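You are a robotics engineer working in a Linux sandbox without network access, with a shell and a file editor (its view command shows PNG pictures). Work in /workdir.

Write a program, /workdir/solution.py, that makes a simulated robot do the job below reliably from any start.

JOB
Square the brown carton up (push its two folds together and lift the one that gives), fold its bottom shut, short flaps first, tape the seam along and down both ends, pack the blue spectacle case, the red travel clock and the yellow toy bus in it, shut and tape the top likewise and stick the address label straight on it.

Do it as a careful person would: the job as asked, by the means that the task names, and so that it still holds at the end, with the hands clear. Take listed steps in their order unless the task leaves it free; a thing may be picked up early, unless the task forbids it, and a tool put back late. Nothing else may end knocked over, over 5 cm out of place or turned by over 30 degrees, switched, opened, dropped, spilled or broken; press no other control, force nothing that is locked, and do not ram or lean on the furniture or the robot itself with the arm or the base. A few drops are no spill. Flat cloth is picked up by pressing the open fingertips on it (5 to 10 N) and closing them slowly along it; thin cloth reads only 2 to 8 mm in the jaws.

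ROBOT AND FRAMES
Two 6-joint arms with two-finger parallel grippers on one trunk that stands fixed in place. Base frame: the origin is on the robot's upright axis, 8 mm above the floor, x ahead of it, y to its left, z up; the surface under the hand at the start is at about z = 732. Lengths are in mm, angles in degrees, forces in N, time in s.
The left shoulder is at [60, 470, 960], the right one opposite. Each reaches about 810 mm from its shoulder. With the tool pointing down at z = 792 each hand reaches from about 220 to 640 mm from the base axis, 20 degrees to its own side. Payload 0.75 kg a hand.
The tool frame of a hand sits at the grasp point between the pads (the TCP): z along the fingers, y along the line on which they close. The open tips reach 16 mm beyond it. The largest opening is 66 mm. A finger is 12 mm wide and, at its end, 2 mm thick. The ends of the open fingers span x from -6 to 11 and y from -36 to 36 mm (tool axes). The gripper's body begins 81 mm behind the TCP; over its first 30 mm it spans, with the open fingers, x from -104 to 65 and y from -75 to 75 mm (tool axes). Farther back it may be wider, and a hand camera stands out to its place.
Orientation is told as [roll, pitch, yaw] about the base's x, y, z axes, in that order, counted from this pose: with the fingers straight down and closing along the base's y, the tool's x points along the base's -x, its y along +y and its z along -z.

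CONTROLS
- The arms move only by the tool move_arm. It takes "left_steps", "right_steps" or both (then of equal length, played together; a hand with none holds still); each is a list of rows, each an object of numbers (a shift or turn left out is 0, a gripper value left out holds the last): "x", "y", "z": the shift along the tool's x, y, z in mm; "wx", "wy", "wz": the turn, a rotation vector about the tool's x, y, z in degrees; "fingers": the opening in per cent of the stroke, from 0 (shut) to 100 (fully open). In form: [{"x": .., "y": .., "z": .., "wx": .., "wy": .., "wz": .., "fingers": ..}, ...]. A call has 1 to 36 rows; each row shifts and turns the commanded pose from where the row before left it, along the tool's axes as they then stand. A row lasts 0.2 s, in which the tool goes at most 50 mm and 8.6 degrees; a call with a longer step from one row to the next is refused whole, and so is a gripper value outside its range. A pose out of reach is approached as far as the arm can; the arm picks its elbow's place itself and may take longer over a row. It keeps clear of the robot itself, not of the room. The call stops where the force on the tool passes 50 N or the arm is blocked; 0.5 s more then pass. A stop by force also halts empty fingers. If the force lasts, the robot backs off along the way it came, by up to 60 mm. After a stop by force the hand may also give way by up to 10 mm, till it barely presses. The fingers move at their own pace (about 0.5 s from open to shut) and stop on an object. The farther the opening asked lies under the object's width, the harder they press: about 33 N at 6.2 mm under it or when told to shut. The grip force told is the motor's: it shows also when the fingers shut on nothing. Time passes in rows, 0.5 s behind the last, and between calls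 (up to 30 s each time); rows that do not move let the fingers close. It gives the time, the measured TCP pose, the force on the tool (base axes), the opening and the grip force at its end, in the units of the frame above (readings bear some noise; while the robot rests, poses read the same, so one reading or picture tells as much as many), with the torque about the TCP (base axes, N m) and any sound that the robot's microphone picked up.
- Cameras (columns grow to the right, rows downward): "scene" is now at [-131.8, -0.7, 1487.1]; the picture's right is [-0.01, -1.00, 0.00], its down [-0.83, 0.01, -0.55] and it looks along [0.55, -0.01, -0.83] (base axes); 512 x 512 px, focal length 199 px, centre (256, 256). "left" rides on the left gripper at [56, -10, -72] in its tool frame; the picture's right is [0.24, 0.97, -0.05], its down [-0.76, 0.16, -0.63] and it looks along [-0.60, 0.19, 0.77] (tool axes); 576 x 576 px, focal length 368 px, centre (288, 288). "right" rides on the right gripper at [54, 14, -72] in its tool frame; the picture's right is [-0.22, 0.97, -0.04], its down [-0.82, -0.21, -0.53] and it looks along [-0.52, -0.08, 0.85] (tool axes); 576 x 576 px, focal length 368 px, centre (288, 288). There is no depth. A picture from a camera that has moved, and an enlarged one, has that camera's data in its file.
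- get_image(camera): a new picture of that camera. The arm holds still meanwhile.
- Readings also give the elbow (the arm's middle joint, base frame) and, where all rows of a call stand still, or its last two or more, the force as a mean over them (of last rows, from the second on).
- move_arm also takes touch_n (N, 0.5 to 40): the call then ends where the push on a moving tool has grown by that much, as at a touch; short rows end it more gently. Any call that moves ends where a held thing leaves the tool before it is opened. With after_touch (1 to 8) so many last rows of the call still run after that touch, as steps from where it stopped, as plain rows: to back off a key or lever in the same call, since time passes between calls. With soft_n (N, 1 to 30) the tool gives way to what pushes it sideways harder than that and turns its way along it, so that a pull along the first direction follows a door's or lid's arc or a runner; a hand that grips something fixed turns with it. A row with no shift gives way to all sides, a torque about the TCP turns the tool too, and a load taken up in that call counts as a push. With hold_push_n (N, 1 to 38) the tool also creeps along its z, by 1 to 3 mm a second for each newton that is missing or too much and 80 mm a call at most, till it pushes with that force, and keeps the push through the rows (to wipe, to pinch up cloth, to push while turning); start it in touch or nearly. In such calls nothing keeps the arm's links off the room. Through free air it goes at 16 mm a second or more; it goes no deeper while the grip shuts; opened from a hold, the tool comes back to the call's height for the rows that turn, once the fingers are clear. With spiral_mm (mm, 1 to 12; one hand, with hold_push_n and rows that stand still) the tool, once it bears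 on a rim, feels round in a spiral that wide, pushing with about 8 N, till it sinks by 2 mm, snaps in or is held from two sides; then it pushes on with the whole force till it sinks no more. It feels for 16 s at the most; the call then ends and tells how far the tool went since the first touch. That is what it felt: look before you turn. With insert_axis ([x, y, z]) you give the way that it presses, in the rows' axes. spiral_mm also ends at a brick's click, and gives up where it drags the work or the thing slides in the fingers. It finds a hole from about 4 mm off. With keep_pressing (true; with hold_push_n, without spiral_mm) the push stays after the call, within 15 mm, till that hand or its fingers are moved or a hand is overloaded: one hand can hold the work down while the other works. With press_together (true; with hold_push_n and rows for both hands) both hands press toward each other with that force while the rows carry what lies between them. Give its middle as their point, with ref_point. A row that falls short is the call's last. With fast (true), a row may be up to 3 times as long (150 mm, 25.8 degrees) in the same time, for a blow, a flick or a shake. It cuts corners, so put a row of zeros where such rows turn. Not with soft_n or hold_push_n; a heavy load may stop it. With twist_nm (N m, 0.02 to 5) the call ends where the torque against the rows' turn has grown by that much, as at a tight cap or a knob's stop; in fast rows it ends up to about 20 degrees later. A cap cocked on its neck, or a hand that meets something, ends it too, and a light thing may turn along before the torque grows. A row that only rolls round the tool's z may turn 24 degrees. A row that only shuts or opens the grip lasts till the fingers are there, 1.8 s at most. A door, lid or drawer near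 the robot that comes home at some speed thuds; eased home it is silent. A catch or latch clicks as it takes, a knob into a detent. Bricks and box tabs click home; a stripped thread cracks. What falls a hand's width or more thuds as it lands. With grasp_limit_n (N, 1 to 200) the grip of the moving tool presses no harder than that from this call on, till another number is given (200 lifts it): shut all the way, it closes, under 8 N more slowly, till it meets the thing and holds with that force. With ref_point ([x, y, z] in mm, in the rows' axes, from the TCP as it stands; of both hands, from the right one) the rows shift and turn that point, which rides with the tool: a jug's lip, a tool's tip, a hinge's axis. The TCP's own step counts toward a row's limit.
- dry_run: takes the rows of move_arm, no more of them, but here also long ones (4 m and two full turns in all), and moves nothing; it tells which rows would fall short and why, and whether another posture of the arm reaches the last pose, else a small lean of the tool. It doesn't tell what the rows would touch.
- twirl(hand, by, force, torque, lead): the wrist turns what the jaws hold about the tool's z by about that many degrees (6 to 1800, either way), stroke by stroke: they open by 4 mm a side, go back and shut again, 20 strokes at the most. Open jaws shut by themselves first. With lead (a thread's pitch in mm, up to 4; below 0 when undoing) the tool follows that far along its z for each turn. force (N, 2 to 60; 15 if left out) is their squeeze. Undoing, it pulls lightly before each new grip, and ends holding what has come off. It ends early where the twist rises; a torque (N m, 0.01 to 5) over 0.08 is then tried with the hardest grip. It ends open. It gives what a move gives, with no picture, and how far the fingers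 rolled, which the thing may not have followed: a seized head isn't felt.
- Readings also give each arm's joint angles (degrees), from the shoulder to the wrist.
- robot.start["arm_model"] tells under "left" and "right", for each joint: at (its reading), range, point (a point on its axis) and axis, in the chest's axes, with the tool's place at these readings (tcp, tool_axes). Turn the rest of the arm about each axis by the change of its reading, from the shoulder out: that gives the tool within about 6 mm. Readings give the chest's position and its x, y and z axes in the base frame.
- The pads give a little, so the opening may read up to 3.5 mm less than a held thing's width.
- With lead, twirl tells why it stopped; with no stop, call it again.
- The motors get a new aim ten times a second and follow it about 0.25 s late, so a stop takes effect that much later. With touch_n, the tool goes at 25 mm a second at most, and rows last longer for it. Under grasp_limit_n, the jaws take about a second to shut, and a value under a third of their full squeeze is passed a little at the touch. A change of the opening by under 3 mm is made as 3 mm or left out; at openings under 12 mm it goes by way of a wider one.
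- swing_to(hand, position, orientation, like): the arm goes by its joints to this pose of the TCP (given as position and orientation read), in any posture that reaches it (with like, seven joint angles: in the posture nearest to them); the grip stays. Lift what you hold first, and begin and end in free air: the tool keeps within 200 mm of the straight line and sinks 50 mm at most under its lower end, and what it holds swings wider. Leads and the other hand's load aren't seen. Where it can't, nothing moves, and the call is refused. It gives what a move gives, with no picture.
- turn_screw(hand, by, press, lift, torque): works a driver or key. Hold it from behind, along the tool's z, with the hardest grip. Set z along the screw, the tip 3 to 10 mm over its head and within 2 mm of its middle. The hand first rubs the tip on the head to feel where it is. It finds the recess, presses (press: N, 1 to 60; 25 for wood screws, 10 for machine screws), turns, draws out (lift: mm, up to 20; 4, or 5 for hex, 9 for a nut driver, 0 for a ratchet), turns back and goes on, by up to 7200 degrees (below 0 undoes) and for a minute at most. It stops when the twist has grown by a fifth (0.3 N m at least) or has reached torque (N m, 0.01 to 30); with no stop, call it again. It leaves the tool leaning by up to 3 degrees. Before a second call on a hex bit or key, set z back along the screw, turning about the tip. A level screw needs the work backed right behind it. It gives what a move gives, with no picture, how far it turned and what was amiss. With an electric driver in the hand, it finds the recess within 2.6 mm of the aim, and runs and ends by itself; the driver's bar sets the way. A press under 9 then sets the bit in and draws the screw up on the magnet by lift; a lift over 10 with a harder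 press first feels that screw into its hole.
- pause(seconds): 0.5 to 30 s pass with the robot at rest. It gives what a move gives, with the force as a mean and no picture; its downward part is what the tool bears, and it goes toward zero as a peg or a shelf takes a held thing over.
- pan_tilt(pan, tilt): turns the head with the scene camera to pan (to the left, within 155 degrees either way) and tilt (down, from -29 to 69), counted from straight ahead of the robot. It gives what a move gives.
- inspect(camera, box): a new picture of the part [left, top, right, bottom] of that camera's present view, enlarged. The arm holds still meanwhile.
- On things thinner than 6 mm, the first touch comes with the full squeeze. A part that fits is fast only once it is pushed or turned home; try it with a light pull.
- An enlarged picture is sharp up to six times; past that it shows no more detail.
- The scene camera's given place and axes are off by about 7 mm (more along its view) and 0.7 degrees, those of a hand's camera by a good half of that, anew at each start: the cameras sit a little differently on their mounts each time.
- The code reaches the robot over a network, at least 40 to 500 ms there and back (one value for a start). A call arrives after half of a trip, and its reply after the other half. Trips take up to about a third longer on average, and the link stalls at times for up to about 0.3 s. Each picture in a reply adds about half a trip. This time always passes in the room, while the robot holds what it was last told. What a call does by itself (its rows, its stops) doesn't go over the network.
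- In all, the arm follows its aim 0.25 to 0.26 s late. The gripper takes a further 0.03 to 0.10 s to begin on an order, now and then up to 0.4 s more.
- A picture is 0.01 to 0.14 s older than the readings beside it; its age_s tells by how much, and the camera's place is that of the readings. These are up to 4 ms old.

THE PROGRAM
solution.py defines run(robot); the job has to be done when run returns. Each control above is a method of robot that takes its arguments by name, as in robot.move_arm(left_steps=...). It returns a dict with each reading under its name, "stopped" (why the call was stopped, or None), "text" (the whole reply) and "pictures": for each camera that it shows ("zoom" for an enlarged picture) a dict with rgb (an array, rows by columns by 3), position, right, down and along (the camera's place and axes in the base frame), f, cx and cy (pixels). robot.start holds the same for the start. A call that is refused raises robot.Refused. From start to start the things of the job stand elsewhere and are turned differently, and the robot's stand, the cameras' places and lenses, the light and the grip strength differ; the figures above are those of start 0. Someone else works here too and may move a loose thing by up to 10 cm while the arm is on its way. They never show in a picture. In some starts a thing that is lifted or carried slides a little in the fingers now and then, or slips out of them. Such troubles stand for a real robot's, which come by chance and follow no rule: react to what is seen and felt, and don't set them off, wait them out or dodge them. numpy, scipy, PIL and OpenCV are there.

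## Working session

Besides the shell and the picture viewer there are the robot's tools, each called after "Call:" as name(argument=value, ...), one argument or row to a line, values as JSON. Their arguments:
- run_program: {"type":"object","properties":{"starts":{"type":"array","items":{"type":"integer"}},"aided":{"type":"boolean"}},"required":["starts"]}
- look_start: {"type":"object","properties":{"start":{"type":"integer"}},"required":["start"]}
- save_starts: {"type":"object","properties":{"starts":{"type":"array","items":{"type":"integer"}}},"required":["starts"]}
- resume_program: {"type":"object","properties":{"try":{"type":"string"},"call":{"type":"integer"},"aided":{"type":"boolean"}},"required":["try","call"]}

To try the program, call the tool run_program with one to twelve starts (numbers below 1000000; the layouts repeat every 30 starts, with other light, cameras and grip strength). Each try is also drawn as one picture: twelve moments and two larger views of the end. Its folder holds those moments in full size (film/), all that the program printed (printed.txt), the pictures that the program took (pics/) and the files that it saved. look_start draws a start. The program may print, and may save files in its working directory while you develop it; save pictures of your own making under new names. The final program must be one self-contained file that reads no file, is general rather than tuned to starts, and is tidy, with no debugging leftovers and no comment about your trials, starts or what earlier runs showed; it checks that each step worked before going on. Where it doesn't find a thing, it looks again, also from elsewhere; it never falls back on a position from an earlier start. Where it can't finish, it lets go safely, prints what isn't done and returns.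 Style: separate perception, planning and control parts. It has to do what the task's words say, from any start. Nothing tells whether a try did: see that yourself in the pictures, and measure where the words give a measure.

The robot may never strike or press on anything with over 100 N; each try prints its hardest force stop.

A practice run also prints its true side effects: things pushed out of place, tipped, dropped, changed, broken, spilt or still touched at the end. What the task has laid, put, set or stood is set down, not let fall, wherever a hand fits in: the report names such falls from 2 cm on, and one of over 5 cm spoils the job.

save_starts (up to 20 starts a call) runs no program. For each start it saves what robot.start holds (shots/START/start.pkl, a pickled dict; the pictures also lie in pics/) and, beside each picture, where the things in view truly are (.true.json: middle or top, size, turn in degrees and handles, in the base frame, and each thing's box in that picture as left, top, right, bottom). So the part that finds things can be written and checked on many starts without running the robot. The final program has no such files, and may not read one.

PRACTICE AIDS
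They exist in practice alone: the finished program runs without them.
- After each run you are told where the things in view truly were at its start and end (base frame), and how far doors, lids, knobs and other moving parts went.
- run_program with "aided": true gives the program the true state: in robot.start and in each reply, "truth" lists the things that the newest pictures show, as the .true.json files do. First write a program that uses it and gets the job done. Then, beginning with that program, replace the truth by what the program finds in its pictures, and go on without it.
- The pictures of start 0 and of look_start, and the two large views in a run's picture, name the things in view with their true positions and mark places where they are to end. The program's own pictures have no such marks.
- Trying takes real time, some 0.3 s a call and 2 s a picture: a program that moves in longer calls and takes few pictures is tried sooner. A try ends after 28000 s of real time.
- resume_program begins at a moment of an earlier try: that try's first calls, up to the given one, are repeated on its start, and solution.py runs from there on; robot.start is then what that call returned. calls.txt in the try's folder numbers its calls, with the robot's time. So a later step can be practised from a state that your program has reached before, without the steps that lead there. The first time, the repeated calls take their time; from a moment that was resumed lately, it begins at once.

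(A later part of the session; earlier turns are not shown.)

```bash
cd /workdir && cat src/f_carton.py && sed -n '/^class Squeeze/,$p' src/j_plan_flaps.py && grep -v '^ \|^Trace' runs/111_start1/log.txt | cut -c1-220 | tail -45
```

```text
# ======================================================================================
# Perception: the carton
# ======================================================================================

LENGTH, WIDTH, DEPTH, FLAP, BOARD = 210.0, 140.0, 101.0, 70.0, 3.5
FRONT, RIGHT, BACK, LEFT = range(4)
HALF_WALLS = [vec(LENGTH / 2, 0, DEPTH / 2), vec(WIDTH / 2, 0, DEPTH / 2 - BOARD)] * 2
END, SIDE = LENGTH / 2 + BOARD, WIDTH / 2 + BOARD
TAPE_WIDTH = 48.0
FLAT = 2.0      # the angle at the folds of a flat carton


class Carton(namedtuple('Carton', 'base lying corner flaps under')):
    """The carton's place and shape.

    `base` is on the table with x along the long walls, from left to right: under the left fold while
    the carton lies, else under its middle. `corner` is the angle between the front and the left wall.
    `flaps` tells how far inward each flap at the free end is bent, `under` the same for the other end."""

    @classmethod
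    def flat(cls, base):
        return cls(base, True, FLAT, np.zeros(4), 0.0)

    @classmethod
    def standing(cls, base, under, flaps=0.0):
        return cls(base, False, 90.0, np.zeros(4) + flaps, under)

    @property
    def across(self):
        return vec(cos(self.corner), sin(self.corner), 0)

    @property
    def tube(self):
        """The frame in the middle of the walls: y toward the back wall, z toward the free end."""
        if self.lying:
            fold = self.base @ Pose(BOARD * UP, rot_x(90))
            return Pose(fold.at(LENGTH / 2 * EX + WIDTH / 2 * self.across), fold.R)
        return self.base.shifted((DEPTH / 2 + (BOARD if self.under else FLAP)) * UP)

    @property
    def rim(self):
        """The frame between the hinges of the long flaps at the free end."""
        return self.tube @ upright(0, 0, DEPTH / 2, 0)

    def wall(self, k):
        """The frame in the middle of a wall's inner face: y inward, z toward the free end."""
        is_long = k in (FRONT, BACK)
        wall = upright(*(-WIDTH / 2 * self.across), 0) if is_long else upright(LENGTH / 2, 0, 0, self.corner)
        return self.tube @ upright(0, 0, 0, 180 * (k in (BACK, LEFT))) @ wall

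    def hinge(self, k):
        return self.wall(k) @ upright(0, 0, HALF_WALLS[k][2], 0)

    def panels(self):
        """For each wall: itself, its free flap and its other flap."""
        panels = []
        for k, (angle, half) in enumerate(zip(self.flaps, HALF_WALLS)):
            wall, side = self.wall(k), half[0] - 3
            panels += [Box(wall, -half - BOARD * EY, half),
                       Box(wall @ Pose(half * UP, rot_x(-angle)), vec(-side, -BOARD, 0), vec(side, 0, FLAP)),
                       Box(wall @ Pose(-half * UP, rot_x(self.under)), vec(-side, -BOARD, -FLAP), vec(side, 0, 0))]
        return panels

    def solids(self):
        return [panel.corners() for panel in self.panels()]

    @property
    def box(self):
        corners = self.base.local(np.vstack(self.solids()))
        return Box(self.base, corners.min(0), corners.max(0))

    @property
    def middle(self):
        return self.tube.p

    def outline(self):
        """Points along the edges of the board."""
        return self.base.at(carton_outline(self.lying, round(self.corner), tuple(np.round(self.flaps)), self.under))

    @property
    def shut(self):
        return self.flaps.min() > 85

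    def lines(self, picture, spacing=14):
        """The edges that the camera can see: of the board or, on a shut carton, of its outline and the tape."""
        panels = self.panels()
        if self.shut:
            tape = self.rim.at(box_corners((-END, -TAPE_WIDTH / 2, BOARD), (END, TAPE_WIDTH / 2, BOARD)))
            return Lines.joined([silhouettes(picture, [solid], spacing) for solid in (tape, np.vstack(self.solids()))])
        sides, top, bottom = [(0, 1), (2, 3), (4, 5), (6, 7)], [(1, 5), (3, 7)], [(0, 4), (2, 6)]
        pairs = itertools.cycle((sides[:3] + top + bottom, sides + top, sides + bottom))
        ends = np.vstack([panel.corners()[np.array(pair)] for panel, pair in zip(panels, pairs)])
        lines = Lines.between(ends[:, 0], ends[:, 1], spacing)
        return lines.where(~Blocks(panels).hide(picture.camera.p, lines.points))

    def tumbled(self):
        """The ways in which the empty carton may come to rest."""
        foot, under = upright(*self.middle[:2], self.base.p[2], self.base.yaw), 90.0 if self.shut else self.under
        standing = Carton(foot, False, 180 - self.corner if self.shut else self.corner, np.zeros(4), under)
        lying = [standing._replace(base=foot @ upright(0, 0, 0, turn) @ upright(-LENGTH / 2, 0, 0, 0), lying=True)
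                 for turn in (0, 180)]
        return [standing, *lying, Carton.standing(foot, 0.0, under)] if under else [standing, lying[0]]

    def changed(self, values):
        """The carton shifted in x and y, turned, sheared and with its flaps bent by so much."""
        base = Pose(self.base.p + (*values[:2], 0), rot_z(values[2]) @ self.base.R)
        return self._replace(base=base, corner=max(self.corner + values[3], FLAT), flaps=self.flaps + values[4:])


@functools.lru_cache(maxsize=None)
def carton_outline(*shape):
    points = np.vstack([edge_points(solid, 40) for solid in Carton(upright(0, 0, 0, 0), *shape).solids()])
    return points[np.unique(np.round(points / 12), axis=0, return_index=True)[1]]


def match_carton(edges, guess, reach, turn, shear, bend):
    """The carton that best matches a picture, within so much of a guess."""
    def judge(values, level):
        lines = guess.changed(values).lines(edges.picture)
        return edges.total(lines.counted_once(edges.picture) if bend or guess.lying else lines, level)

    shifts, found = area(np.zeros(3), reach, reach, 7), []
    shears = [change for change in steps(shear, 5) if FLAT - 5 < guess.corner + change < 105]
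    for yaw, corner in grid(steps(turn, 4), shears):
        lines = guess.changed(vec(0, 0, yaw, corner, 0, 0, 0, 0)).lines(edges.picture, 28)
        scores = edges.total(lines.counted_once(edges.picture) if guess.lying else lines, 0, shifts)
        found += [(scores[k], *shifts[k, :2], yaw, corner) for k in np.argsort(-scores)[:3]]
    fits = []
    for start in distinct(found, reach / 10, 3 if bend else 6):
        values = vec(*start, 0, 0, 0, 0)
        for move, angle in zip(np.eye(8)[4:], guess.flaps):
            bends = [change for change in steps(bend, 4) if not change or -50 < angle + change < 104]
            values = max(values + np.outer(bends, move), key=lambda trial: judge(trial, 0))
        fits.append(climb(judge, values, (4, 4, 2, 3 * (shear > 0), *[4 * (bend > 0)] * 4)))
    return guess.changed(max(fits, key=lambda fit: fit[1])[0])


class Squeeze(namedtuple('Squeeze', 'frame axes')):
    """The carton pinched at its end walls between a corner of each hand's shut fingers, about which it can swing.

    The frame is level and midway between the hands, and `axes` are those of each tool in it."""

    def goal(self, side, force=0.0, off=0.0):
        sign, axes = SIDES[side], self.axes[side]
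        corner = max(SHUT_TIP @ axes.T, key=lambda point: sign * point[0])
        push = force * (sign * self.frame.R[:, 0] + 0.07 * UP)
        return Goal(self.frame @ Pose(-sign * (END + off) * EX - corner, axes), 0, push)

    def raised(self, height):
        return self._replace(frame=self.frame.shifted(height * UP))


@functools.lru_cache(maxsize=None)
def squeezing_axes(side):
    """The ways to turn a hand so that only the outer corner of one fingertip meets the swinging carton."""
    def is_clear(axes):
        points = Squeeze(upright(0, 0, 0, 0), {side: axes}).goal(side).pose.at(hand_points(0))
        radii = np.hypot(points[:, 1], points[:, 2])
        return abs(axes[0, 1]) > 0.55 and ((-SIDES[side] * points[:, 0] > END + 0.1 * radii - 1) | (radii > 150)).all()

    options = around((-20, 20, -40, 0, 40, -30, 30), (55, 48, 63, 71), (0, 180, 45, -45, 135, -135, 90, -90))
    return list(filter(is_clear, (tool_axes(90 - 90 * SIDES[side] + turn, lean, roll) for turn, lean, roll in options)))


def pivots(carton, site):
    """The frame at which the carton is pinched so that it hangs as it is to rest on a site, and that frame there."""
    first, last = (upright(*shape.middle, wrap(shape.base.yaw + 45, 180) - 45) for shape in (carton, site))
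    before, after = (shape.tube.R[:, 2] @ frame.R[:, 1] for shape, frame in ((carton, first), (site, last)))
    if site.lying:
        return first @ upright(0, 40 * after, -10, 0), last @ upright(0, 10 * after, 40, 0)
    return first @ upright(0, 32 * before, 32 * (not carton.lying), 0), last @ upright(0, 0, 32, 0)


def plan_squeeze(frames, boxes):
    """The holds at some frames, for hands that come down to the first and rise from the last."""
    def way(side, axes):
        holds = [Squeeze(frame, {side: axes}) for frame in frames]
        coming, going = ([hold.raised(height).goal(side, off=18) for height in (50, 0)] for hold in (holds[0], holds[-1]))
        return coming + [hold.goal(side) for hold in holds] + going[::-1] * (len(holds) > 1)

    chosen, slack = {}, 1.0
    for side in SIDES:
        room = Room(side, boxes, 0)
        choice = best_of(squeezing_axes(side), lambda axes: room.slack(way(side, axes)))
        if not choice:
            return choice
        chosen[side], slack = choice.option, min(slack, choice.slack)
    return Choice([Squeeze(frame, chosen) for frame in frames], slack)


def plan_carrying(carton, site, boxes):
    """The holds through which the hands take the carton to a site. There it may rest on a face next to its present one."""
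    ends, blocks = pivots(carton, site), Blocks(boxes)
    swing = 8 if carton.lying == site.lying else 40
    hanging = np.vstack([ends[1].local(site.outline()) @ rot_x(angle) for angle in (-swing, 0, swing)])
    for clearance in (18, 70, 110):
        level = site.base.p[2] + clearance - hanging[:, 2].min()
        up, over = (frame.shifted((level - frame.p[2]) * UP) for frame in ends)
        between = [up.toward(over, share) for share in np.linspace(0, 1, int(up.gap(over)[0] / 50) + 2)]
        if min(blocks.gaps(frame.at(hanging)).min() for frame in between) > 12:
            return plan_squeeze([ends[0], *between, ends[1]], boxes)
    return Choice(None, 0.0)
site [304, -57, -44]
#259 t=612 view look_at_carton<_look2 bbf=90 bw=90 fbf=90 ftf=2 lbf=90 lw=90 rbf=90 rw=90 [335.0, -207.0, 860.0] -44.0 90
#260 squeeze L [252,-99,846] sf[4,3,-2] F[0,0,1] w0 R [443,-270,845] sf[1,-2,0] F[0,0,1] w0
#261 squeeze L [269,-109,845] sf[0,0,-1] F[-1,4,0] w0 R [430,-259,845] sf[0,0,-1] F[4,-1,-1] w0
#262 squeeze L [269,-108,846] sf[0,0,-1] F[-7,9,0] w0 R [430,-259,845] sf[0,-1,-1] F[7,-7,-1] w0
#263 squeeze L [268,-110,914] sf[1,1,-4] F[-7,7,-1] w0 R [429,-261,909] sf[1,1,0] F[7,-7,-2] w0
#264 squeeze L [294,-60,913] sf[-4,-1,-3] F[-4,2,-1] w0 R [447,-219,909] sf[2,4,0] F[3,-6,0] w0
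#266 squeeze L [292,-63,914] sf[-2,1,-4] F[-6,10,-1] w0 R [449,-218,909] sf[1,3,1] F[2,-6,0] w0
#268 squeeze L [292,-63,911] sf[-2,1,-1] F[-6,8,-1] w0 R [448,-218,909] sf[1,3,1] F[2,-6,0] w0
#270 squeeze L [291,-64,912] sf[-1,3,-2] F[-5,8,1] w0 R [449,-219,909] sf[0,4,0] F[3,-5,0] w0
#272 squeeze L [291,-63,914] sf[-1,2,-4] F[-6,8,0] w0 R [449,-217,909] sf[0,2,0] F[3,-6,-1] w0
#274 squeeze L [290,-62,863] sf[0,0,-1] F[-4,4,1] w0 R [448,-215,863] sf[1,0,-1] F[5,-6,0] w0
#275 squeeze L [290,-61,857] sf[0,0,1] F[-6,5,1] w0 R [448,-215,858] sf[1,0,-1] F[5,-5,0] w0
#276 squeeze L [290,-61,851] sf[0,0,2] F[-5,6,1] w0 R [448,-215,853] sf[1,0,-1] F[6,-5,0] w0
#277 squeeze L [290,-62,847] sf[0,0,0] F[-8,6,0] w0 R [448,-215,847] sf[1,0,0] F[7,-7,1] w0
#278 squeeze L [290,-62,846] sf[0,0,-3] F[-8,12,5] w0 R [449,-215,846] sf[0,0,-4] F[7,-6,2] w0
#279 squeeze L [289,-62,847] sf[1,1,-1] F[1,-1,-2] w0 R [448,-216,846] sf[1,1,-1] F[1,-1,-1] w0
#280 squeeze L [276,-50,900] sf[1,1,-3] F[1,1,0] w0 R [462,-228,899] sf[0,0,-2] F[0,0,-2] w0
#283 t=652 view look_at_carton<_look2  [387.0, -129.0, 884.0] -45.0 180
site [350, -110, -44]
#288 t=680 view look_at_carton<_look2 bbf=90 bw=90 fbf=90 lbf=90 lw=90 rbf=90 rw=90 [387.0, -129.0, 884.0] -45.0 180
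#289 squeeze L [265,-59,807] sf[0,-2,0] F[-1,2,1] w0 R [447,-242,808] sf[0,0,0] F[-1,-1,1] w0
#290 squeeze L [276,-72,807] sf[1,-2,0] F[-1,2,2] w0 R [435,-230,809] sf[0,0,-1] F[3,1,-1] w0
#291 squeeze L [278,-75,807] sf[0,1,0] F[-8,8,2] w0 R [435,-230,810] sf[0,0,-2] F[9,-6,0] w0
#292 squeeze L [279,-75,916] sf[-1,2,-2] F[-7,8,-2] w0 R [433,-232,915] sf[1,2,-1] F[8,-8,-2] w0
#293 squeeze L [269,-35,916] sf[1,2,-2] F[-4,2,-1] w0 R [425,-190,915] sf[2,2,0] F[3,-6,1] w0
#295 squeeze L [271,-36,919] sf[-1,3,-5] F[-6,6,-2] w0 R [426,-192,914] sf[1,4,0] F[3,-6,0] w0
#297 squeeze L [271,-35,917] sf[-1,2,-3] F[-5,6,-2] w0 R [426,-192,913] sf[2,3,2] F[3,-5,0] w0
#299 squeeze L [271,-35,919] sf[-1,3,-5] F[-5,6,-3] w0 R [426,-192,913] sf[1,3,1] F[2,-5,-1] w0
#301 squeeze L [272,-35,919] sf[-2,3,-5] F[-5,5,-1] w0 R [426,-193,913] sf[1,4,2] F[2,-6,0] w0
#303 squeeze L [260,-41,842] sf[10,8,-8] F[-10,12,8] w0 R [425,-189,836] sf[2,0,-2] F[6,-7,2] w0
#304 squeeze L [258,-43,842] sf[12,11,-13] F[-13,14,10] w0 R [425,-190,830] sf[3,1,-1] F[6,-6,2] w0
#305 squeeze L [255,-47,841] sf[15,15,-17] F[-14,15,14] w0 R [425,-191,825] sf[3,2,-1] F[4,-6,2] w0
#306 squeeze L [255,-47,832] sf[15,14,-13] F[-10,8,6] w0 R [425,-190,820] sf[2,2,-1] F[4,-5,2] w0
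#307 squeeze L [256,-47,829] sf[14,14,-15] F[-12,11,10] w0 R [425,-190,819] sf[2,1,-4] F[6,-7,4] w0
#308 squeeze L [264,-39,823] sf[6,6,-6] F[-1,-2,-1] w0 R [426,-192,819] sf[2,3,-1] F[0,0,-3] w0
#309 squeeze L [257,-20,870] sf[0,-1,0] F[0,-2,-2] w0 R [438,-202,870] sf[2,0,-1] F[0,0,-2] w0
#312 t=727 view look_at_carton<_look2  [398.0, -73.0, 874.0] -47.0 133
#313 t=727 view look_at_carton<_look2  [398.0, -73.0, 874.0] -47.0 133
#314 t=727 view look_at_carton<_look2  [398.0, -73.0, 874.0] -47.0 133
#315 t=727 view look_at_carton<_look2  [398.0, -73.0, 874.0] -47.0 133
#319 t=810 view look_at_carton<_look2  [398.0, -73.0, 874.0] -47.0 133
ValueError: max() iterable argument is empty

PRINT FAILED turn_over #319 ValueError('max() iterable argument is empty')
```

```bash
cd /workdir && python3 dev/mont.py 4 400 runs/111_start1/p294_raw.png runs/111_start1/p298_raw.png runs/111_start1/p302_raw.png runs/111_start1/p312_look_at_carton.png runs/111_start1/p314_look_at_carton.png runs/111_start1/p319_look_at_carton.png; ls runs/111_start1/film; cat src/z_dev.py | head -100
```

```text
00_0s.png
01_30s.png
02_70s.png
03_95s.png
04_142s.png
05_194s.png
06_277s.png
07_346s.png
08_483s.png
09_612s.png
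10_808s.png
11_810s.png


# ------------------------------------------------------------------ development harness
import pickle, json, base64, time, sys, zlib
from PIL import Image
LOG=open('log.txt','w',buffering=1)
def f1(v): return np.round(np.asarray(v, float), 1).tolist()
def f0(v): return np.round(np.asarray(v, float)).astype(int).tolist()
_print=print
def log(*a): _print(*a,file=LOG)
def print(*a): log('PRINT',*a); _print(*a)
def plain(o):
    return pickle.dumps(o)
class Spy:
    def __init__(s,robot,n=0):
        s.r=robot; s.n=n; s.start=robot.start; s.Refused=robot.Refused; s.T={}; s.t=robot.start.get('clock',0); s.fresh={}
    def __getattr__(s,name):
        def call(**k):
            try: r=getattr(s.r,name)(**k)
            except s.Refused as e:
                s.n+=1; log(f'#{s.n} REFUSED',name,e); raise
            s.n+=1; s.t=r.get('clock',s.t)
            t=r.get('truth') or []
            if r.get('pictures'):
                s.fresh={x['name']:x for x in (t['things'] if isinstance(t,dict) else t)}; s.T.update(s.fresh)
            extra=[l for l in r['text'].split('\n') if 'reach' in l or 'heard' in l]
            if r['stopped'] or extra: log(f'#{s.n} !!',name,(r['stopped'] or '')[:150],[e[:170] for e in extra])
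            return r
        return call
def short(n): return ''.join(w[0] for w in n.split()[2:])
def truth_line(T):
    c=T.get('brown carton',{})
    return ' '.join(f"{short(n)}={t['now']:.0f}" for n,t in sorted(T.items()) if 'now' in t and abs(t['now'])>1.5)+f" {c.get('centre','')} {c.get('yaw','')} {c.get('tilt','')}"
def save_pic(rig,p,tag):
    name=f'p{rig.robot.n:03d}_{tag}'
    Image.fromarray(p.rgb).save(name+'.png')
    pickle.dump(dict(cam=tuple(p.camera),f=p.focal,c=p.centre,hidden=np.packbits(p.hidden) if getattr(p,'hidden',None) is not None else None,truth=rig.robot.fresh,table=rig.calibration.table,errors=rig.calibration.errors,
        arms={h:(a.q_read,a.width) for h,a in rig.arms.items()}),open(name+'.pkl','wb'))
_raw,_view,_move=Rig.raw_view,Rig.view,Rig.move
def _raw2(s,*a):
    p=_raw(s,*a)
    if sys._getframe(1).f_code.co_name!='view': save_pic(s,p,'raw')
    return p
def _view2(s,*a):
    dump(JOB,s.robot.n)
    p=_view(s,*a); f=sys._getframe(1); tag=f.f_code.co_name.strip('<>_'); save_pic(s,p,tag); log(f'#{s.robot.n} t={s.robot.t:.0f} view {tag}<{f.f_back.f_code.co_name}',truth_line(s.robot.fresh)); return p
def _move2(s,*a,**k):
    ok=_move(s,*a,**k); f=sys._getframe(1)
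    if f.f_code.co_name in ('grip','shift'): f=f.f_back
    if f.f_code.co_name!='travel' or max(norm(x.shortfall) for h,x in s.arms.items() if h in k)>8:
        log(f'#{s.robot.n} {f.f_code.co_name}',*[f"{h[0].upper()} {f0(x.tip)} sf{f0(x.shortfall)} F{f0(x.force)} w{x.width:.0f}".replace(', ',',') for h,x in s.arms.items() if h in k])
    return ok
_hv=Rig.hand_view
def _hv2(s,side):
    dump(JOB,s.robot.n); p=_hv(s,side); save_pic(s,p,'hand'); log(f'#{s.robot.n} hand view'); return p
Rig.hand_view=_hv2
_view2.__name__='view'
Rig.raw_view,Rig.view,Rig.move=_raw2,_view2,_move2

class _P(pickle.Pickler):
    def persistent_id(s,o):
        if isinstance(o,Spy): return 'robot'
        if isinstance(o,Kind) or (isinstance(o,type) and globals().get(o.__name__) is o): return next(k for k,v in globals().items() if v is o)
class _U(pickle.Unpickler):
    def persistent_load(s,k): return s.spy if k=='robot' else globals()[k]
def dump(job,name):
    job.rig.wide_view.rgb=job.rig.wide_view.rgb[:,:1]*0
    with open(f'cp_{name}.pkl','wb') as f: _P(f).dump((job.rig.robot.n,job.__dict__))
def checkpoint(job,name):
    dump(job,name)
    log(f'== {name} done #{job.rig.robot.n} t={job.rig.robot.t:.0f}')
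_look=Scene.look_at_carton; _quality=Edges.quality
def _quality2(s,l):
    r=_quality(s,l); s.last=r; Edges.last=r; return r
def _look2(s,*a,**k):
    c=_look(s,*a,**k); pickle.dump([[tuple(x.base),*x[1:]] for x in (a[0],c or a[0])]+[{n:v for n,v in k.items() if n!='shapes'}],open(f'p{s.view.__self__.robot.n:03d}.fit','wb'))
    log('  carton q=%.2f len=%.0f'%Edges.last,*((f0(c.panels()[0].corners().mean(0)),'yaw %.1f corner %.1f'%(c.base.yaw,c.corner),f0(c.flaps)) if c else ('NONE',))); return c
Scene.look_at_carton=_look2; Edges.quality=_quality2
def run(robot):
    import io, traceback
    global JOB
    spy=Spy(robot); job=JOB=Job(spy)
    if STATE:
        loaded=[]
        for st in STATE:
            u=_U(io.BytesIO(zlib.decompress(base64.b64decode(st)))); u.spy=spy; loaded.append(u.load())
        spy.n,d=min(loaded,key=lambda x:sum(np.abs(x[1]['arms'][h].q_read-job.arms[h].q_read).sum()+np.abs(x[1]['arms'][h].force-job.arms[h].force).sum()*.01 for h in SIDES)); job.__dict__.update(d); log('resumed at',spy.n)
        for a in job.arms.values(): a.__dict__.setdefault('opening',a.width)
    for name in DEV_STEPS:
        try: (getattr(job,name) if hasattr(job,name) else lambda: globals()[name](job))()
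        except Exception as e:
            log(traceback.format_exc()); print('FAILED',name,f'#{spy.n}',repr(e)[:150]); break
        checkpoint(job,name)
```

View /workdir/tmp/m.png

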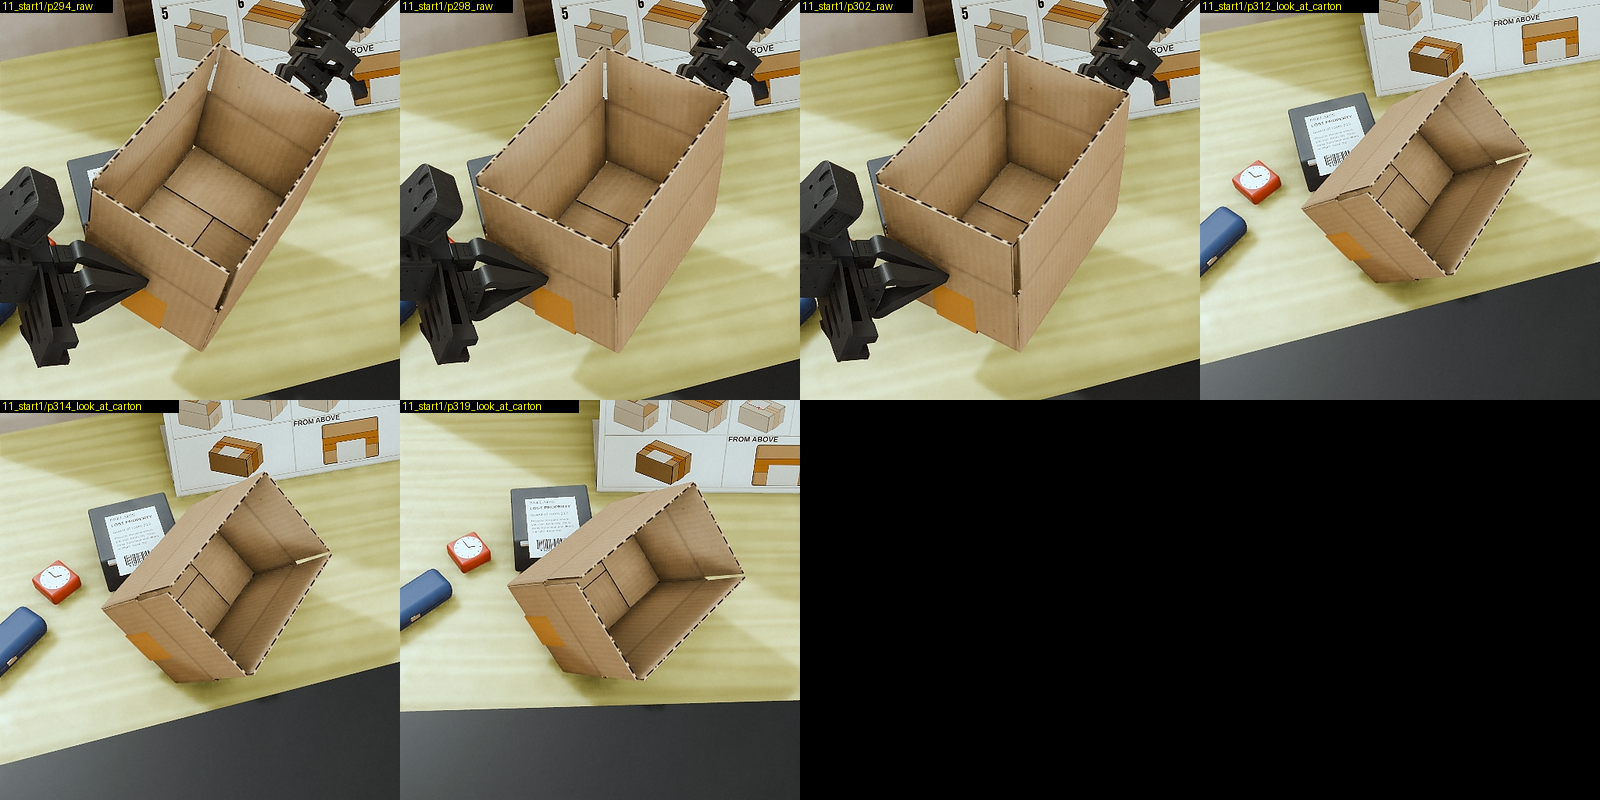

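View /workdir/runs/111_start1/film.png

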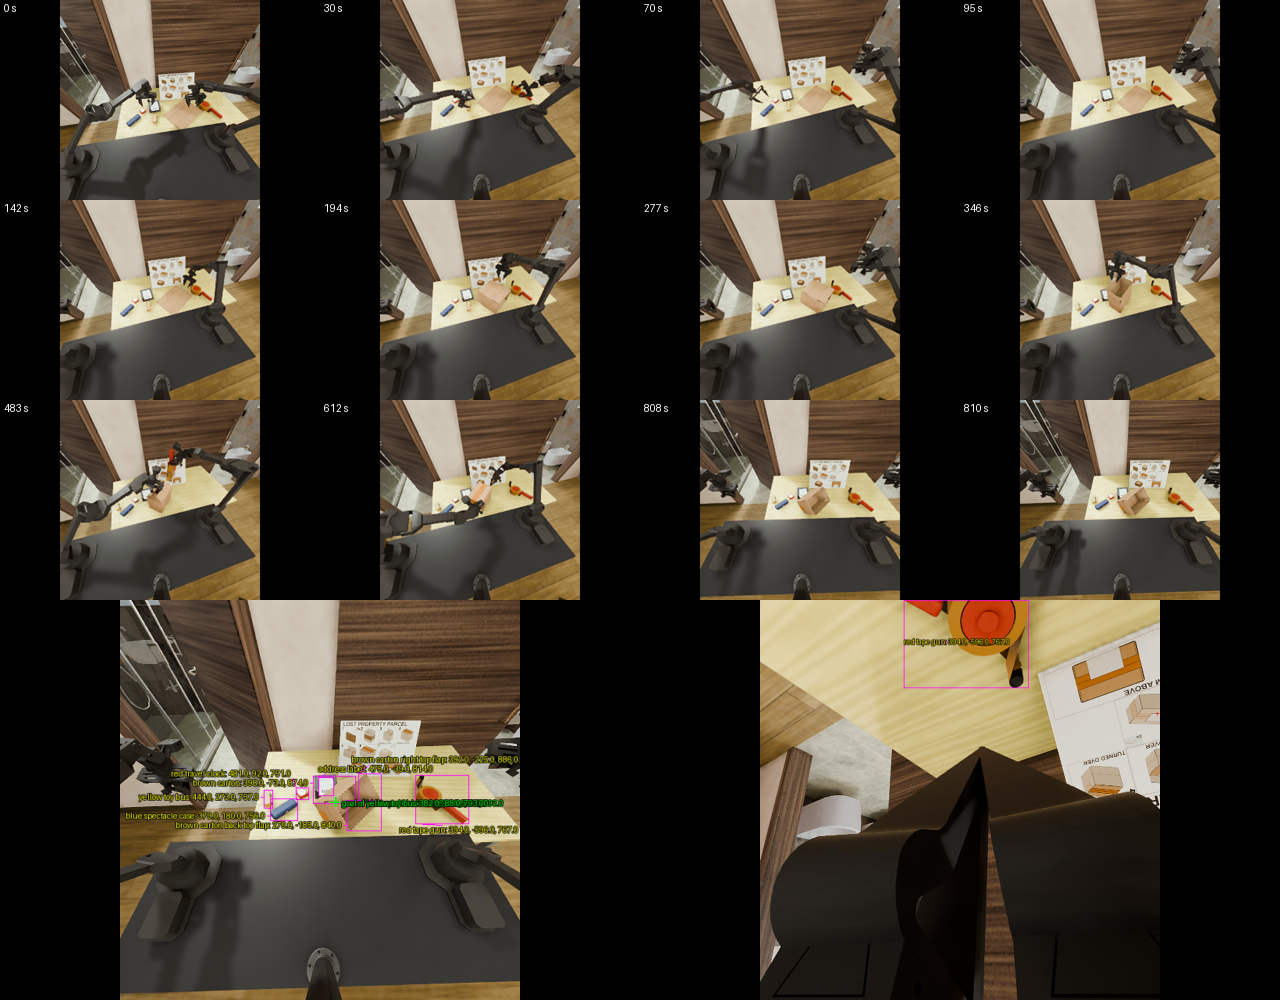

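```bash
cd /workdir && cat dev/cp.py; grep -n "def site_slacks" -A22 src/*.py; grep -n "def closing_slacks" -A22 src/*.py;  grep -n "def filling_slacks" -A22 src/*.py; cat src/e_things.py | sed -n 1,181p
```

```text
import sys; sys.path.insert(0,'/workdir/dev')
import lib
from lib import *
class _U(pickle.Unpickler):
    def persistent_load(s,k): return None if k=='robot' else getattr(lib,k)
def load_job(run,name):
    n,d=_U(open(glob.glob(f'/workdir/runs/{run}/cp_{name}.pkl')[0],'rb')).load(); j=Job.__new__(Job); j.__dict__.update(d); return j
src/j_plan_flaps.py:242:def site_slacks(scene, carton, boxes):
src/j_plan_flaps.py-243-    """What has to hold for the carton to be set down at a new place, and taken up again.
src/j_plan_flaps.py-244-
src/j_plan_flaps.py-245-    At need, one corner may jut out a little."""
src/j_plan_flaps.py-246-    if carton.base is not scene.carton.base:
src/j_plan_flaps.py-247-        points = carton.outline()
src/j_plan_flaps.py-248-        yield scene.edge_distance(points[points[:, 2] < carton.base.p[2] + 10]).min() / 50 + 0.7
src/j_plan_flaps.py-249-        yield Blocks(boxes).gaps(points).min() / 22
src/j_plan_flaps.py-250-        yield scene.overhang.distance(points).min() / 40
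src/j_plan_flaps.py-251-    yield (1 if carton.lying else 2) * plan_squeeze(pivots(carton, carton._replace(lying=False))[:1], boxes).slack
src/j_plan_flaps.py-252-
src/j_plan_flaps.py-253-
src/j_plan_flaps.py-254-def taping_slacks(scene, carton, boxes):
src/j_plan_flaps.py-255-    """What has to hold for the carton to be taped where it stands, and taken away after that."""
src/j_plan_flaps.py-256-    yield from site_slacks(scene, carton, boxes)
src/j_plan_flaps.py-257-    yield taping_slack(carton, boxes, gun_grasp())
src/j_plan_flaps.py-258-    yield plan_seam_hold(carton, boxes).slack
src/j_plan_flaps.py-259-    yield plan_side_hold(carton, boxes).slack
src/j_plan_flaps.py-260-
src/j_plan_flaps.py-261-
src/j_plan_flaps.py-262-def closing_slacks(scene, carton, boxes):
src/j_plan_flaps.py-263-    """The same for it to be folded shut first."""
src/j_plan_flaps.py-264-    yield from taping_slacks(scene, carton, boxes)
src/j_plan_flaps.py:262:def closing_slacks(scene, carton, boxes):
src/j_plan_flaps.py-263-    """The same for it to be folded shut first."""
src/j_plan_flaps.py-264-    yield from taping_slacks(scene, carton, boxes)
src/j_plan_flaps.py-265-    yield plan_short_flaps(carton, boxes).slack
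src/j_plan_flaps.py-266-    yield plan_long_flaps(carton, boxes).slack
src/j_plan_flaps.py-267-
src/j_plan_flaps.py-268-
src/j_plan_flaps.py-269-def plan_towing(carton, site, boxes):
src/j_plan_flaps.py-270-    """The hand, and its poses, that nears a long flap, pinches it and slides the carton to a site by it."""
src/j_plan_flaps.py-271-    def way(side, k, turn, roll):
src/j_plan_flaps.py-272-        flap = carton.base.inverse() @ carton.hinge(k) @ Pose(np.zeros(3), rot_x(-carton.flaps[k]))
src/j_plan_flaps.py-273-        axes = tool_axes(0, 0, roll) @ rot_y(turn)
src/j_plan_flaps.py-274-        beyond, pinch = (flap @ tip_pose((0, -BOARD / 2, height), axes) for height in (FLAP + 25, 34))
src/j_plan_flaps.py-275-        return side, [carton.base @ beyond, *[base @ pinch for base in bases], site.base @ beyond]
src/j_plan_flaps.py-276-
src/j_plan_flaps.py-277-    bases = [carton.base.toward(site.base, share) for share in np.linspace(0, 1, 5)]
src/j_plan_flaps.py-278-    gaps = np.array([Blocks(boxes).gaps(carton._replace(base=base).outline()) for base in bases])
src/j_plan_flaps.py-279-    if carton.lying or site.lying or (gaps < np.minimum(gaps[0] - 3, 8)).any():
src/j_plan_flaps.py-280-        return Choice(None, 0.0)
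src/j_plan_flaps.py-281-    ways = (way(side, k, turn, roll) for turn in either_way(30, 15) for side in SIDES for k in (FRONT, BACK)
src/j_plan_flaps.py-282-            for roll in (0, 180) if carton.flaps[k] < 60)
src/j_plan_flaps.py-283-    return best_of(ways, lambda option: Room(option[0], boxes, 40).slack(option[1]))
src/j_plan_flaps.py-284-
src/k_plan_pack.py:114:def filling_slacks(scene, carton, boxes):
src/k_plan_pack.py-115-    """What has to hold for the carton to be packed, shut and taped where it stands."""
src/k_plan_pack.py-116-    spread = carton._replace(flaps=vec(SPREAD, 0, SPREAD, 0))
src/k_plan_pack.py-117-    yield from site_slacks(scene, spread, boxes)
src/k_plan_pack.py-118-    yield best_of(PACKING_LEANS, lambda lean: packing_slack(carton, boxes, scene.things[CASE], lean)).slack
src/k_plan_pack.py-119-    yield plan_spreading(carton, boxes).slack
src/k_plan_pack.py-120-    yield from closing_slacks(scene, spread, boxes)
src/k_plan_pack.py-121-
src/k_plan_pack.py-122-
src/k_plan_pack.py-123-def labelling_slacks(scene, carton, boxes):
src/k_plan_pack.py-124-    yield from site_slacks(scene, carton, boxes)
src/k_plan_pack.py-125-    yield plan_smoothing(carton, boxes).slack
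src/k_plan_pack.py-126-    yield plan_label(scene, carton, boxes).slack
src/k_plan_pack.py-127-
src/k_plan_pack.py-128-
# ======================================================================================
# Perception: the rigid things on the table
# ======================================================================================

def rounded_block(low, high, radius):
    octant = np.array([unit(v) for v in itertools.product((0, 1), repeat=3) if any(v)])
    signs = box_corners((-1, -1, -1), (1, 1, 1))
    inner = box_corners(np.add(low, radius), np.subtract(high, radius))
    return (inner[:, None] + radius * signs[:, None] * octant).reshape(-1, 3)


def drum(x, y, radius, *heights):
    turn = np.arange(0, 360, 15)
    return np.vstack([np.column_stack([x + radius * cos(turn), y + radius * sin(turn), 0 * turn + z]) for z in heights])


class Kind:
    """What a thing looks like: convex solids in its own frame (origin on the table), and coloured spots."""

    def __init__(self, name, solids, spots, yaws, least, varies=False):
        self.name, self.solids, self.yaws, self.least, self.varies = name, solids, yaws, least, varies
        self.spots = {colour: np.array(points, float) for colour, points in spots.items()}
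        self.low, self.high = np.vstack(solids).min(0) * (1, 1, 0), np.vstack(solids).max(0)
        self.spacing = float(np.clip(norm(self.high - self.low) / 22, 5, 30))
        self.parts = [np.vstack(solids)]

    def seen_from(self, eye):
        """What it looks like from a point in its own frame."""
        return self


CASE = Kind('spectacle case', [rounded_block((-76, -27.4, 0), (76, 27.4, 36), 14)],
            {'glossy_blue': grid((-55, -20, 20, 55), (-14, 14), (34,))}, np.arange(-90, 90, 10), 0.75, varies=True)
CLOCK = Kind('travel clock', [drum(0, 0, 23.5, 26), rounded_block((-27.3, -27.3, 0), (27.3, 27.3, 26), 5)],
             {'pale': drum(0, 0, 14, 26)[::4], 'red': grid((-23, 23), (-23, 23), (24,))},
             np.arange(-45, 45, 15), 0.7, varies=True)
BUS = Kind('toy bus', [drum(x, 9, 9, 17, 21) @ rot_x(90).T for x in (-30, 30)]
           + [rounded_block((-50, -18.5, 6), (50, 18.5, 40), 4)],
           {'dark': grid((-33, -27, 27, 33), (-20,), (9,)), 'warm': grid((-35, 0, 35), (-9, 9), (40,))},
           np.arange(-180, 180, 10), 0.8, varies=True)
LABEL_LENGTH, LABEL_WIDTH, FEEDER_HEIGHT = 114.0, 76.0, 75.0
LABEL = Kind('address label', [grid((-57, 57), (-38, 38), (FEEDER_HEIGHT,))],
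             {'pale': grid((-50, -10, 15, 50), (-32, 32), (FEEDER_HEIGHT,)),
              'dark': grid((0, 40, 66), (-47, 47), (FEEDER_HEIGHT,))}, np.arange(-80, 81, 8), 0.9)
LEAFLET = Kind('leaflet', [np.array([(x, y, z) for x, z in ((0, 3), (150, 264)) for y in (-210, 210)], float)],
               {'pale': [(150 * t, y, 264 * t) for t in (0.1, 0.35, 0.6) for y in (-190, 0, 190)]},
               np.arange(-40, 41, 4), 0.7)
TABLE = Kind('table', [grid((-350, 350), (-636, 636), (0,))], {}, np.arange(-24, 25, 1), 0.04)
ROLLER, ROLLER_RADIUS = vec(292, -27, 31), 13.0
HUB, GUN_GRIP = vec(184, 29, 55), vec(105, 0, 29)


class Gun(Kind):
    """The tape gun as it rests on one of its sides. In its own frame x runs from the handle to the roller."""

    PLATE = np.array([(111, 40, 0), (113, -15, 0), (291, -33, 0), (297, -24, 0), (216, 43, 0)], float)
    BODY = [drum(*HUB[:2], 53.2, 6, 55), np.array([(231, 55, 8), (231, 55, 55), (281, -33, 8), (281, -33, 55)], float),
            drum(*ROLLER[:2], 12.2, 8, 55), rounded_block((0, -13, 11), (127, 13, 47), 6)]

    def __init__(self, slope, roll):
        def faces(z):
            return [drum(*HUB[:2], 37.5, z), drum(*HUB[:2], 53.5, z), drum(*ROLLER[:2], 12.5, z)]

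        def look(nearest, **spots):
            return ('tape gun', [self.rest.at(solid) for solid in nearest + self.BODY],
                    {colour: self.rest.at(points) for colour, points in spots.items()}, np.arange(-180, 180, 6), 0.85)

        axes, handle = rot_y(-slope) @ rot_x(roll), grid((15, 40, 65), (0,), (29,))
        self.rest = Pose(-(np.vstack([self.PLATE, *self.BODY]) @ axes[2]).min() * UP, axes)
        super().__init__(*look([], glossy_red=handle, amber=drum(*HUB[:2], 45, 30)[::3]))
        self.face = Kind(*look(faces(55), glossy_red=np.vstack([handle, drum(*HUB[:2], 25, 55)[::3]])))
        self.back = Kind(*look([self.PLATE, *faces(6)], glossy_red=handle))
        crossed = [np.clip(self.BODY[0], HUB - reach, HUB + reach) for reach in ((54, 36, 55), (36, 54, 55))]
        self.parts = list(map(self.rest.at, [*crossed, *self.BODY[2:], box_corners((120, -20, 0), (280, 10, 58))]))
        self.handle_width = np.abs(axes[1]) @ (0, 26, 36)

    def seen_from(self, eye):
        facing = unit(self.rest.local(eye) - GUN_GRIP)[2]
        return self.face if facing > 0.2 else self.back if facing < -0.2 else self


GUNS = GUN, GUN_ON_FACE, GUN_ON_ROLL, GUN_ON_ROLLER = Gun(0, 0), Gun(3, 177), Gun(22, -90), Gun(5, 90)
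GUN_TIPPED = Gun(8, -102)       # from its face so far that it comes to rest on its roll


class Thing(namedtuple('Thing', 'kind pose stretch score')):
    """A thing as found: where it lies, and how much longer, wider and higher it is than its kind."""

    @property
    def key(self):
        """Its kind, whichever side it rests on."""
        return GUN if isinstance(self.kind, Gun) else self.kind

    def solids(self):
        return [self.pose.at(solid * self.stretch) for solid in self.kind.solids]

    def seen_in(self, picture):
        return self._replace(kind=self.kind.seen_from(self.pose.local(picture.camera.p)))

    def lines(self, picture):
        return silhouettes(picture, self.seen_in(picture).solids(), self.kind.spacing)

    @property
    def size(self):
        return (self.kind.high - self.kind.low) * self.stretch

    @property
    def box(self):
        return Box(self.pose, self.kind.low * self.stretch, self.kind.high * self.stretch)

    def boxes(self):
        """Blocks that stand on the table and hold its parts."""
        parts = [part * self.stretch for part in self.kind.parts]
        return [Box(self.pose, part.min(0) * (1, 1, 0), part.max(0)) for part in parts]

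    def outline(self):
        return np.vstack([edge_points(box.corners()) for box in self.boxes()])

    @property
    def middle(self):
        return self.box.corners().mean(0)

    def turns(self):
        """An item in each of the frames in which it has the same shape."""
        return [self._replace(pose=self.pose @ upright(0, 0, 0, turn))
                for turn in range(0, 360, 90 if self.kind is CLOCK else 180)]


class Finder:
    """Looks for things in one picture."""

    def __init__(self, picture, near):
        self.picture, self.near = picture, near
        self.edges, self.colours = Edges(picture, near), Colours(picture, near)

    def ignore(self, solids):
        self.edges.ignore(self.picture.cover(solids, 2))

    def tint(self, thing, shifts=np.zeros((1, 3))):
        shares = []
        for colour, spots in thing.seen_in(self.picture).kind.spots.items():
            pixels = self.picture.project(thing.pose.at(spots * thing.stretch) + shifts[:, None])
            seen = sample(self.edges.unseen, pixels) < 0.5
            values = sample(getattr(self.colours, colour), pixels) * seen
            shares.append(values.sum(-1) / np.maximum(seen.sum(-1), 0.6 * len(spots)))
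        return np.prod(shares, 0) ** (1 / len(shares)) if shares else np.zeros(len(shifts))

    def score(self, thing, level):
        return float(self.edges.mean(thing.lines(self.picture), level) + 0.7 * self.tint(thing)[0])

    def candidates(self, kind, places, count):
        """The likeliest (x, y, yaw) for a thing whose middle lies at one of some places."""
        found = []
        for yaw in kind.yaws:
            origin = places.mean(0) - rot_z(yaw) @ ((kind.low + kind.high) / 2 * (1, 1, 0))
            thing, shifts = Thing(kind, upright(*origin, yaw), np.ones(3), 0), places - places.mean(0)
            tint = self.tint(thing, shifts)
            shifts, tint = shifts[tint >= 0.6 * tint.max()], tint[tint >= 0.6 * tint.max()]
            scores = self.edges.mean(thing.lines(self.picture), 0, shifts) + 0.7 * tint
            found += [(scores[k], *(origin + shifts[k])[:2], yaw) for k in np.argsort(-scores)[:6]]
        return distinct(found, 15, count)

    def find(self, kind, places, count=3):
        """The best match for a kind of thing about some places on a level, or None."""
        def build(v, score=0.0):
            return Thing(kind, upright(v[0], v[1], places[0, 2], v[2]), vec(v[3], v[3], v[4]), score)

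        def judge(v, level):
            return self.score(build(v), level) - 3 * ((v[3] - 1) ** 2 + (v[4] - 1) ** 2)

        turn = 0.5 * (kind.yaws[1] - kind.yaws[0])
        strides = (4, 4, turn, 0.05 * kind.varies, 0.08 * kind.varies)
        fits = [climb(judge, (*start, 1, 1), strides) for start in self.candidates(kind, places, count)]
        values, score = max(fits, key=lambda fit: fit[1])
        return build(values, score) if score >= kind.least else None


def area(middle, reach_x, reach_y, step):
    return grid(steps(reach_x, step), steps(reach_y, step), (0,)) + middle
```

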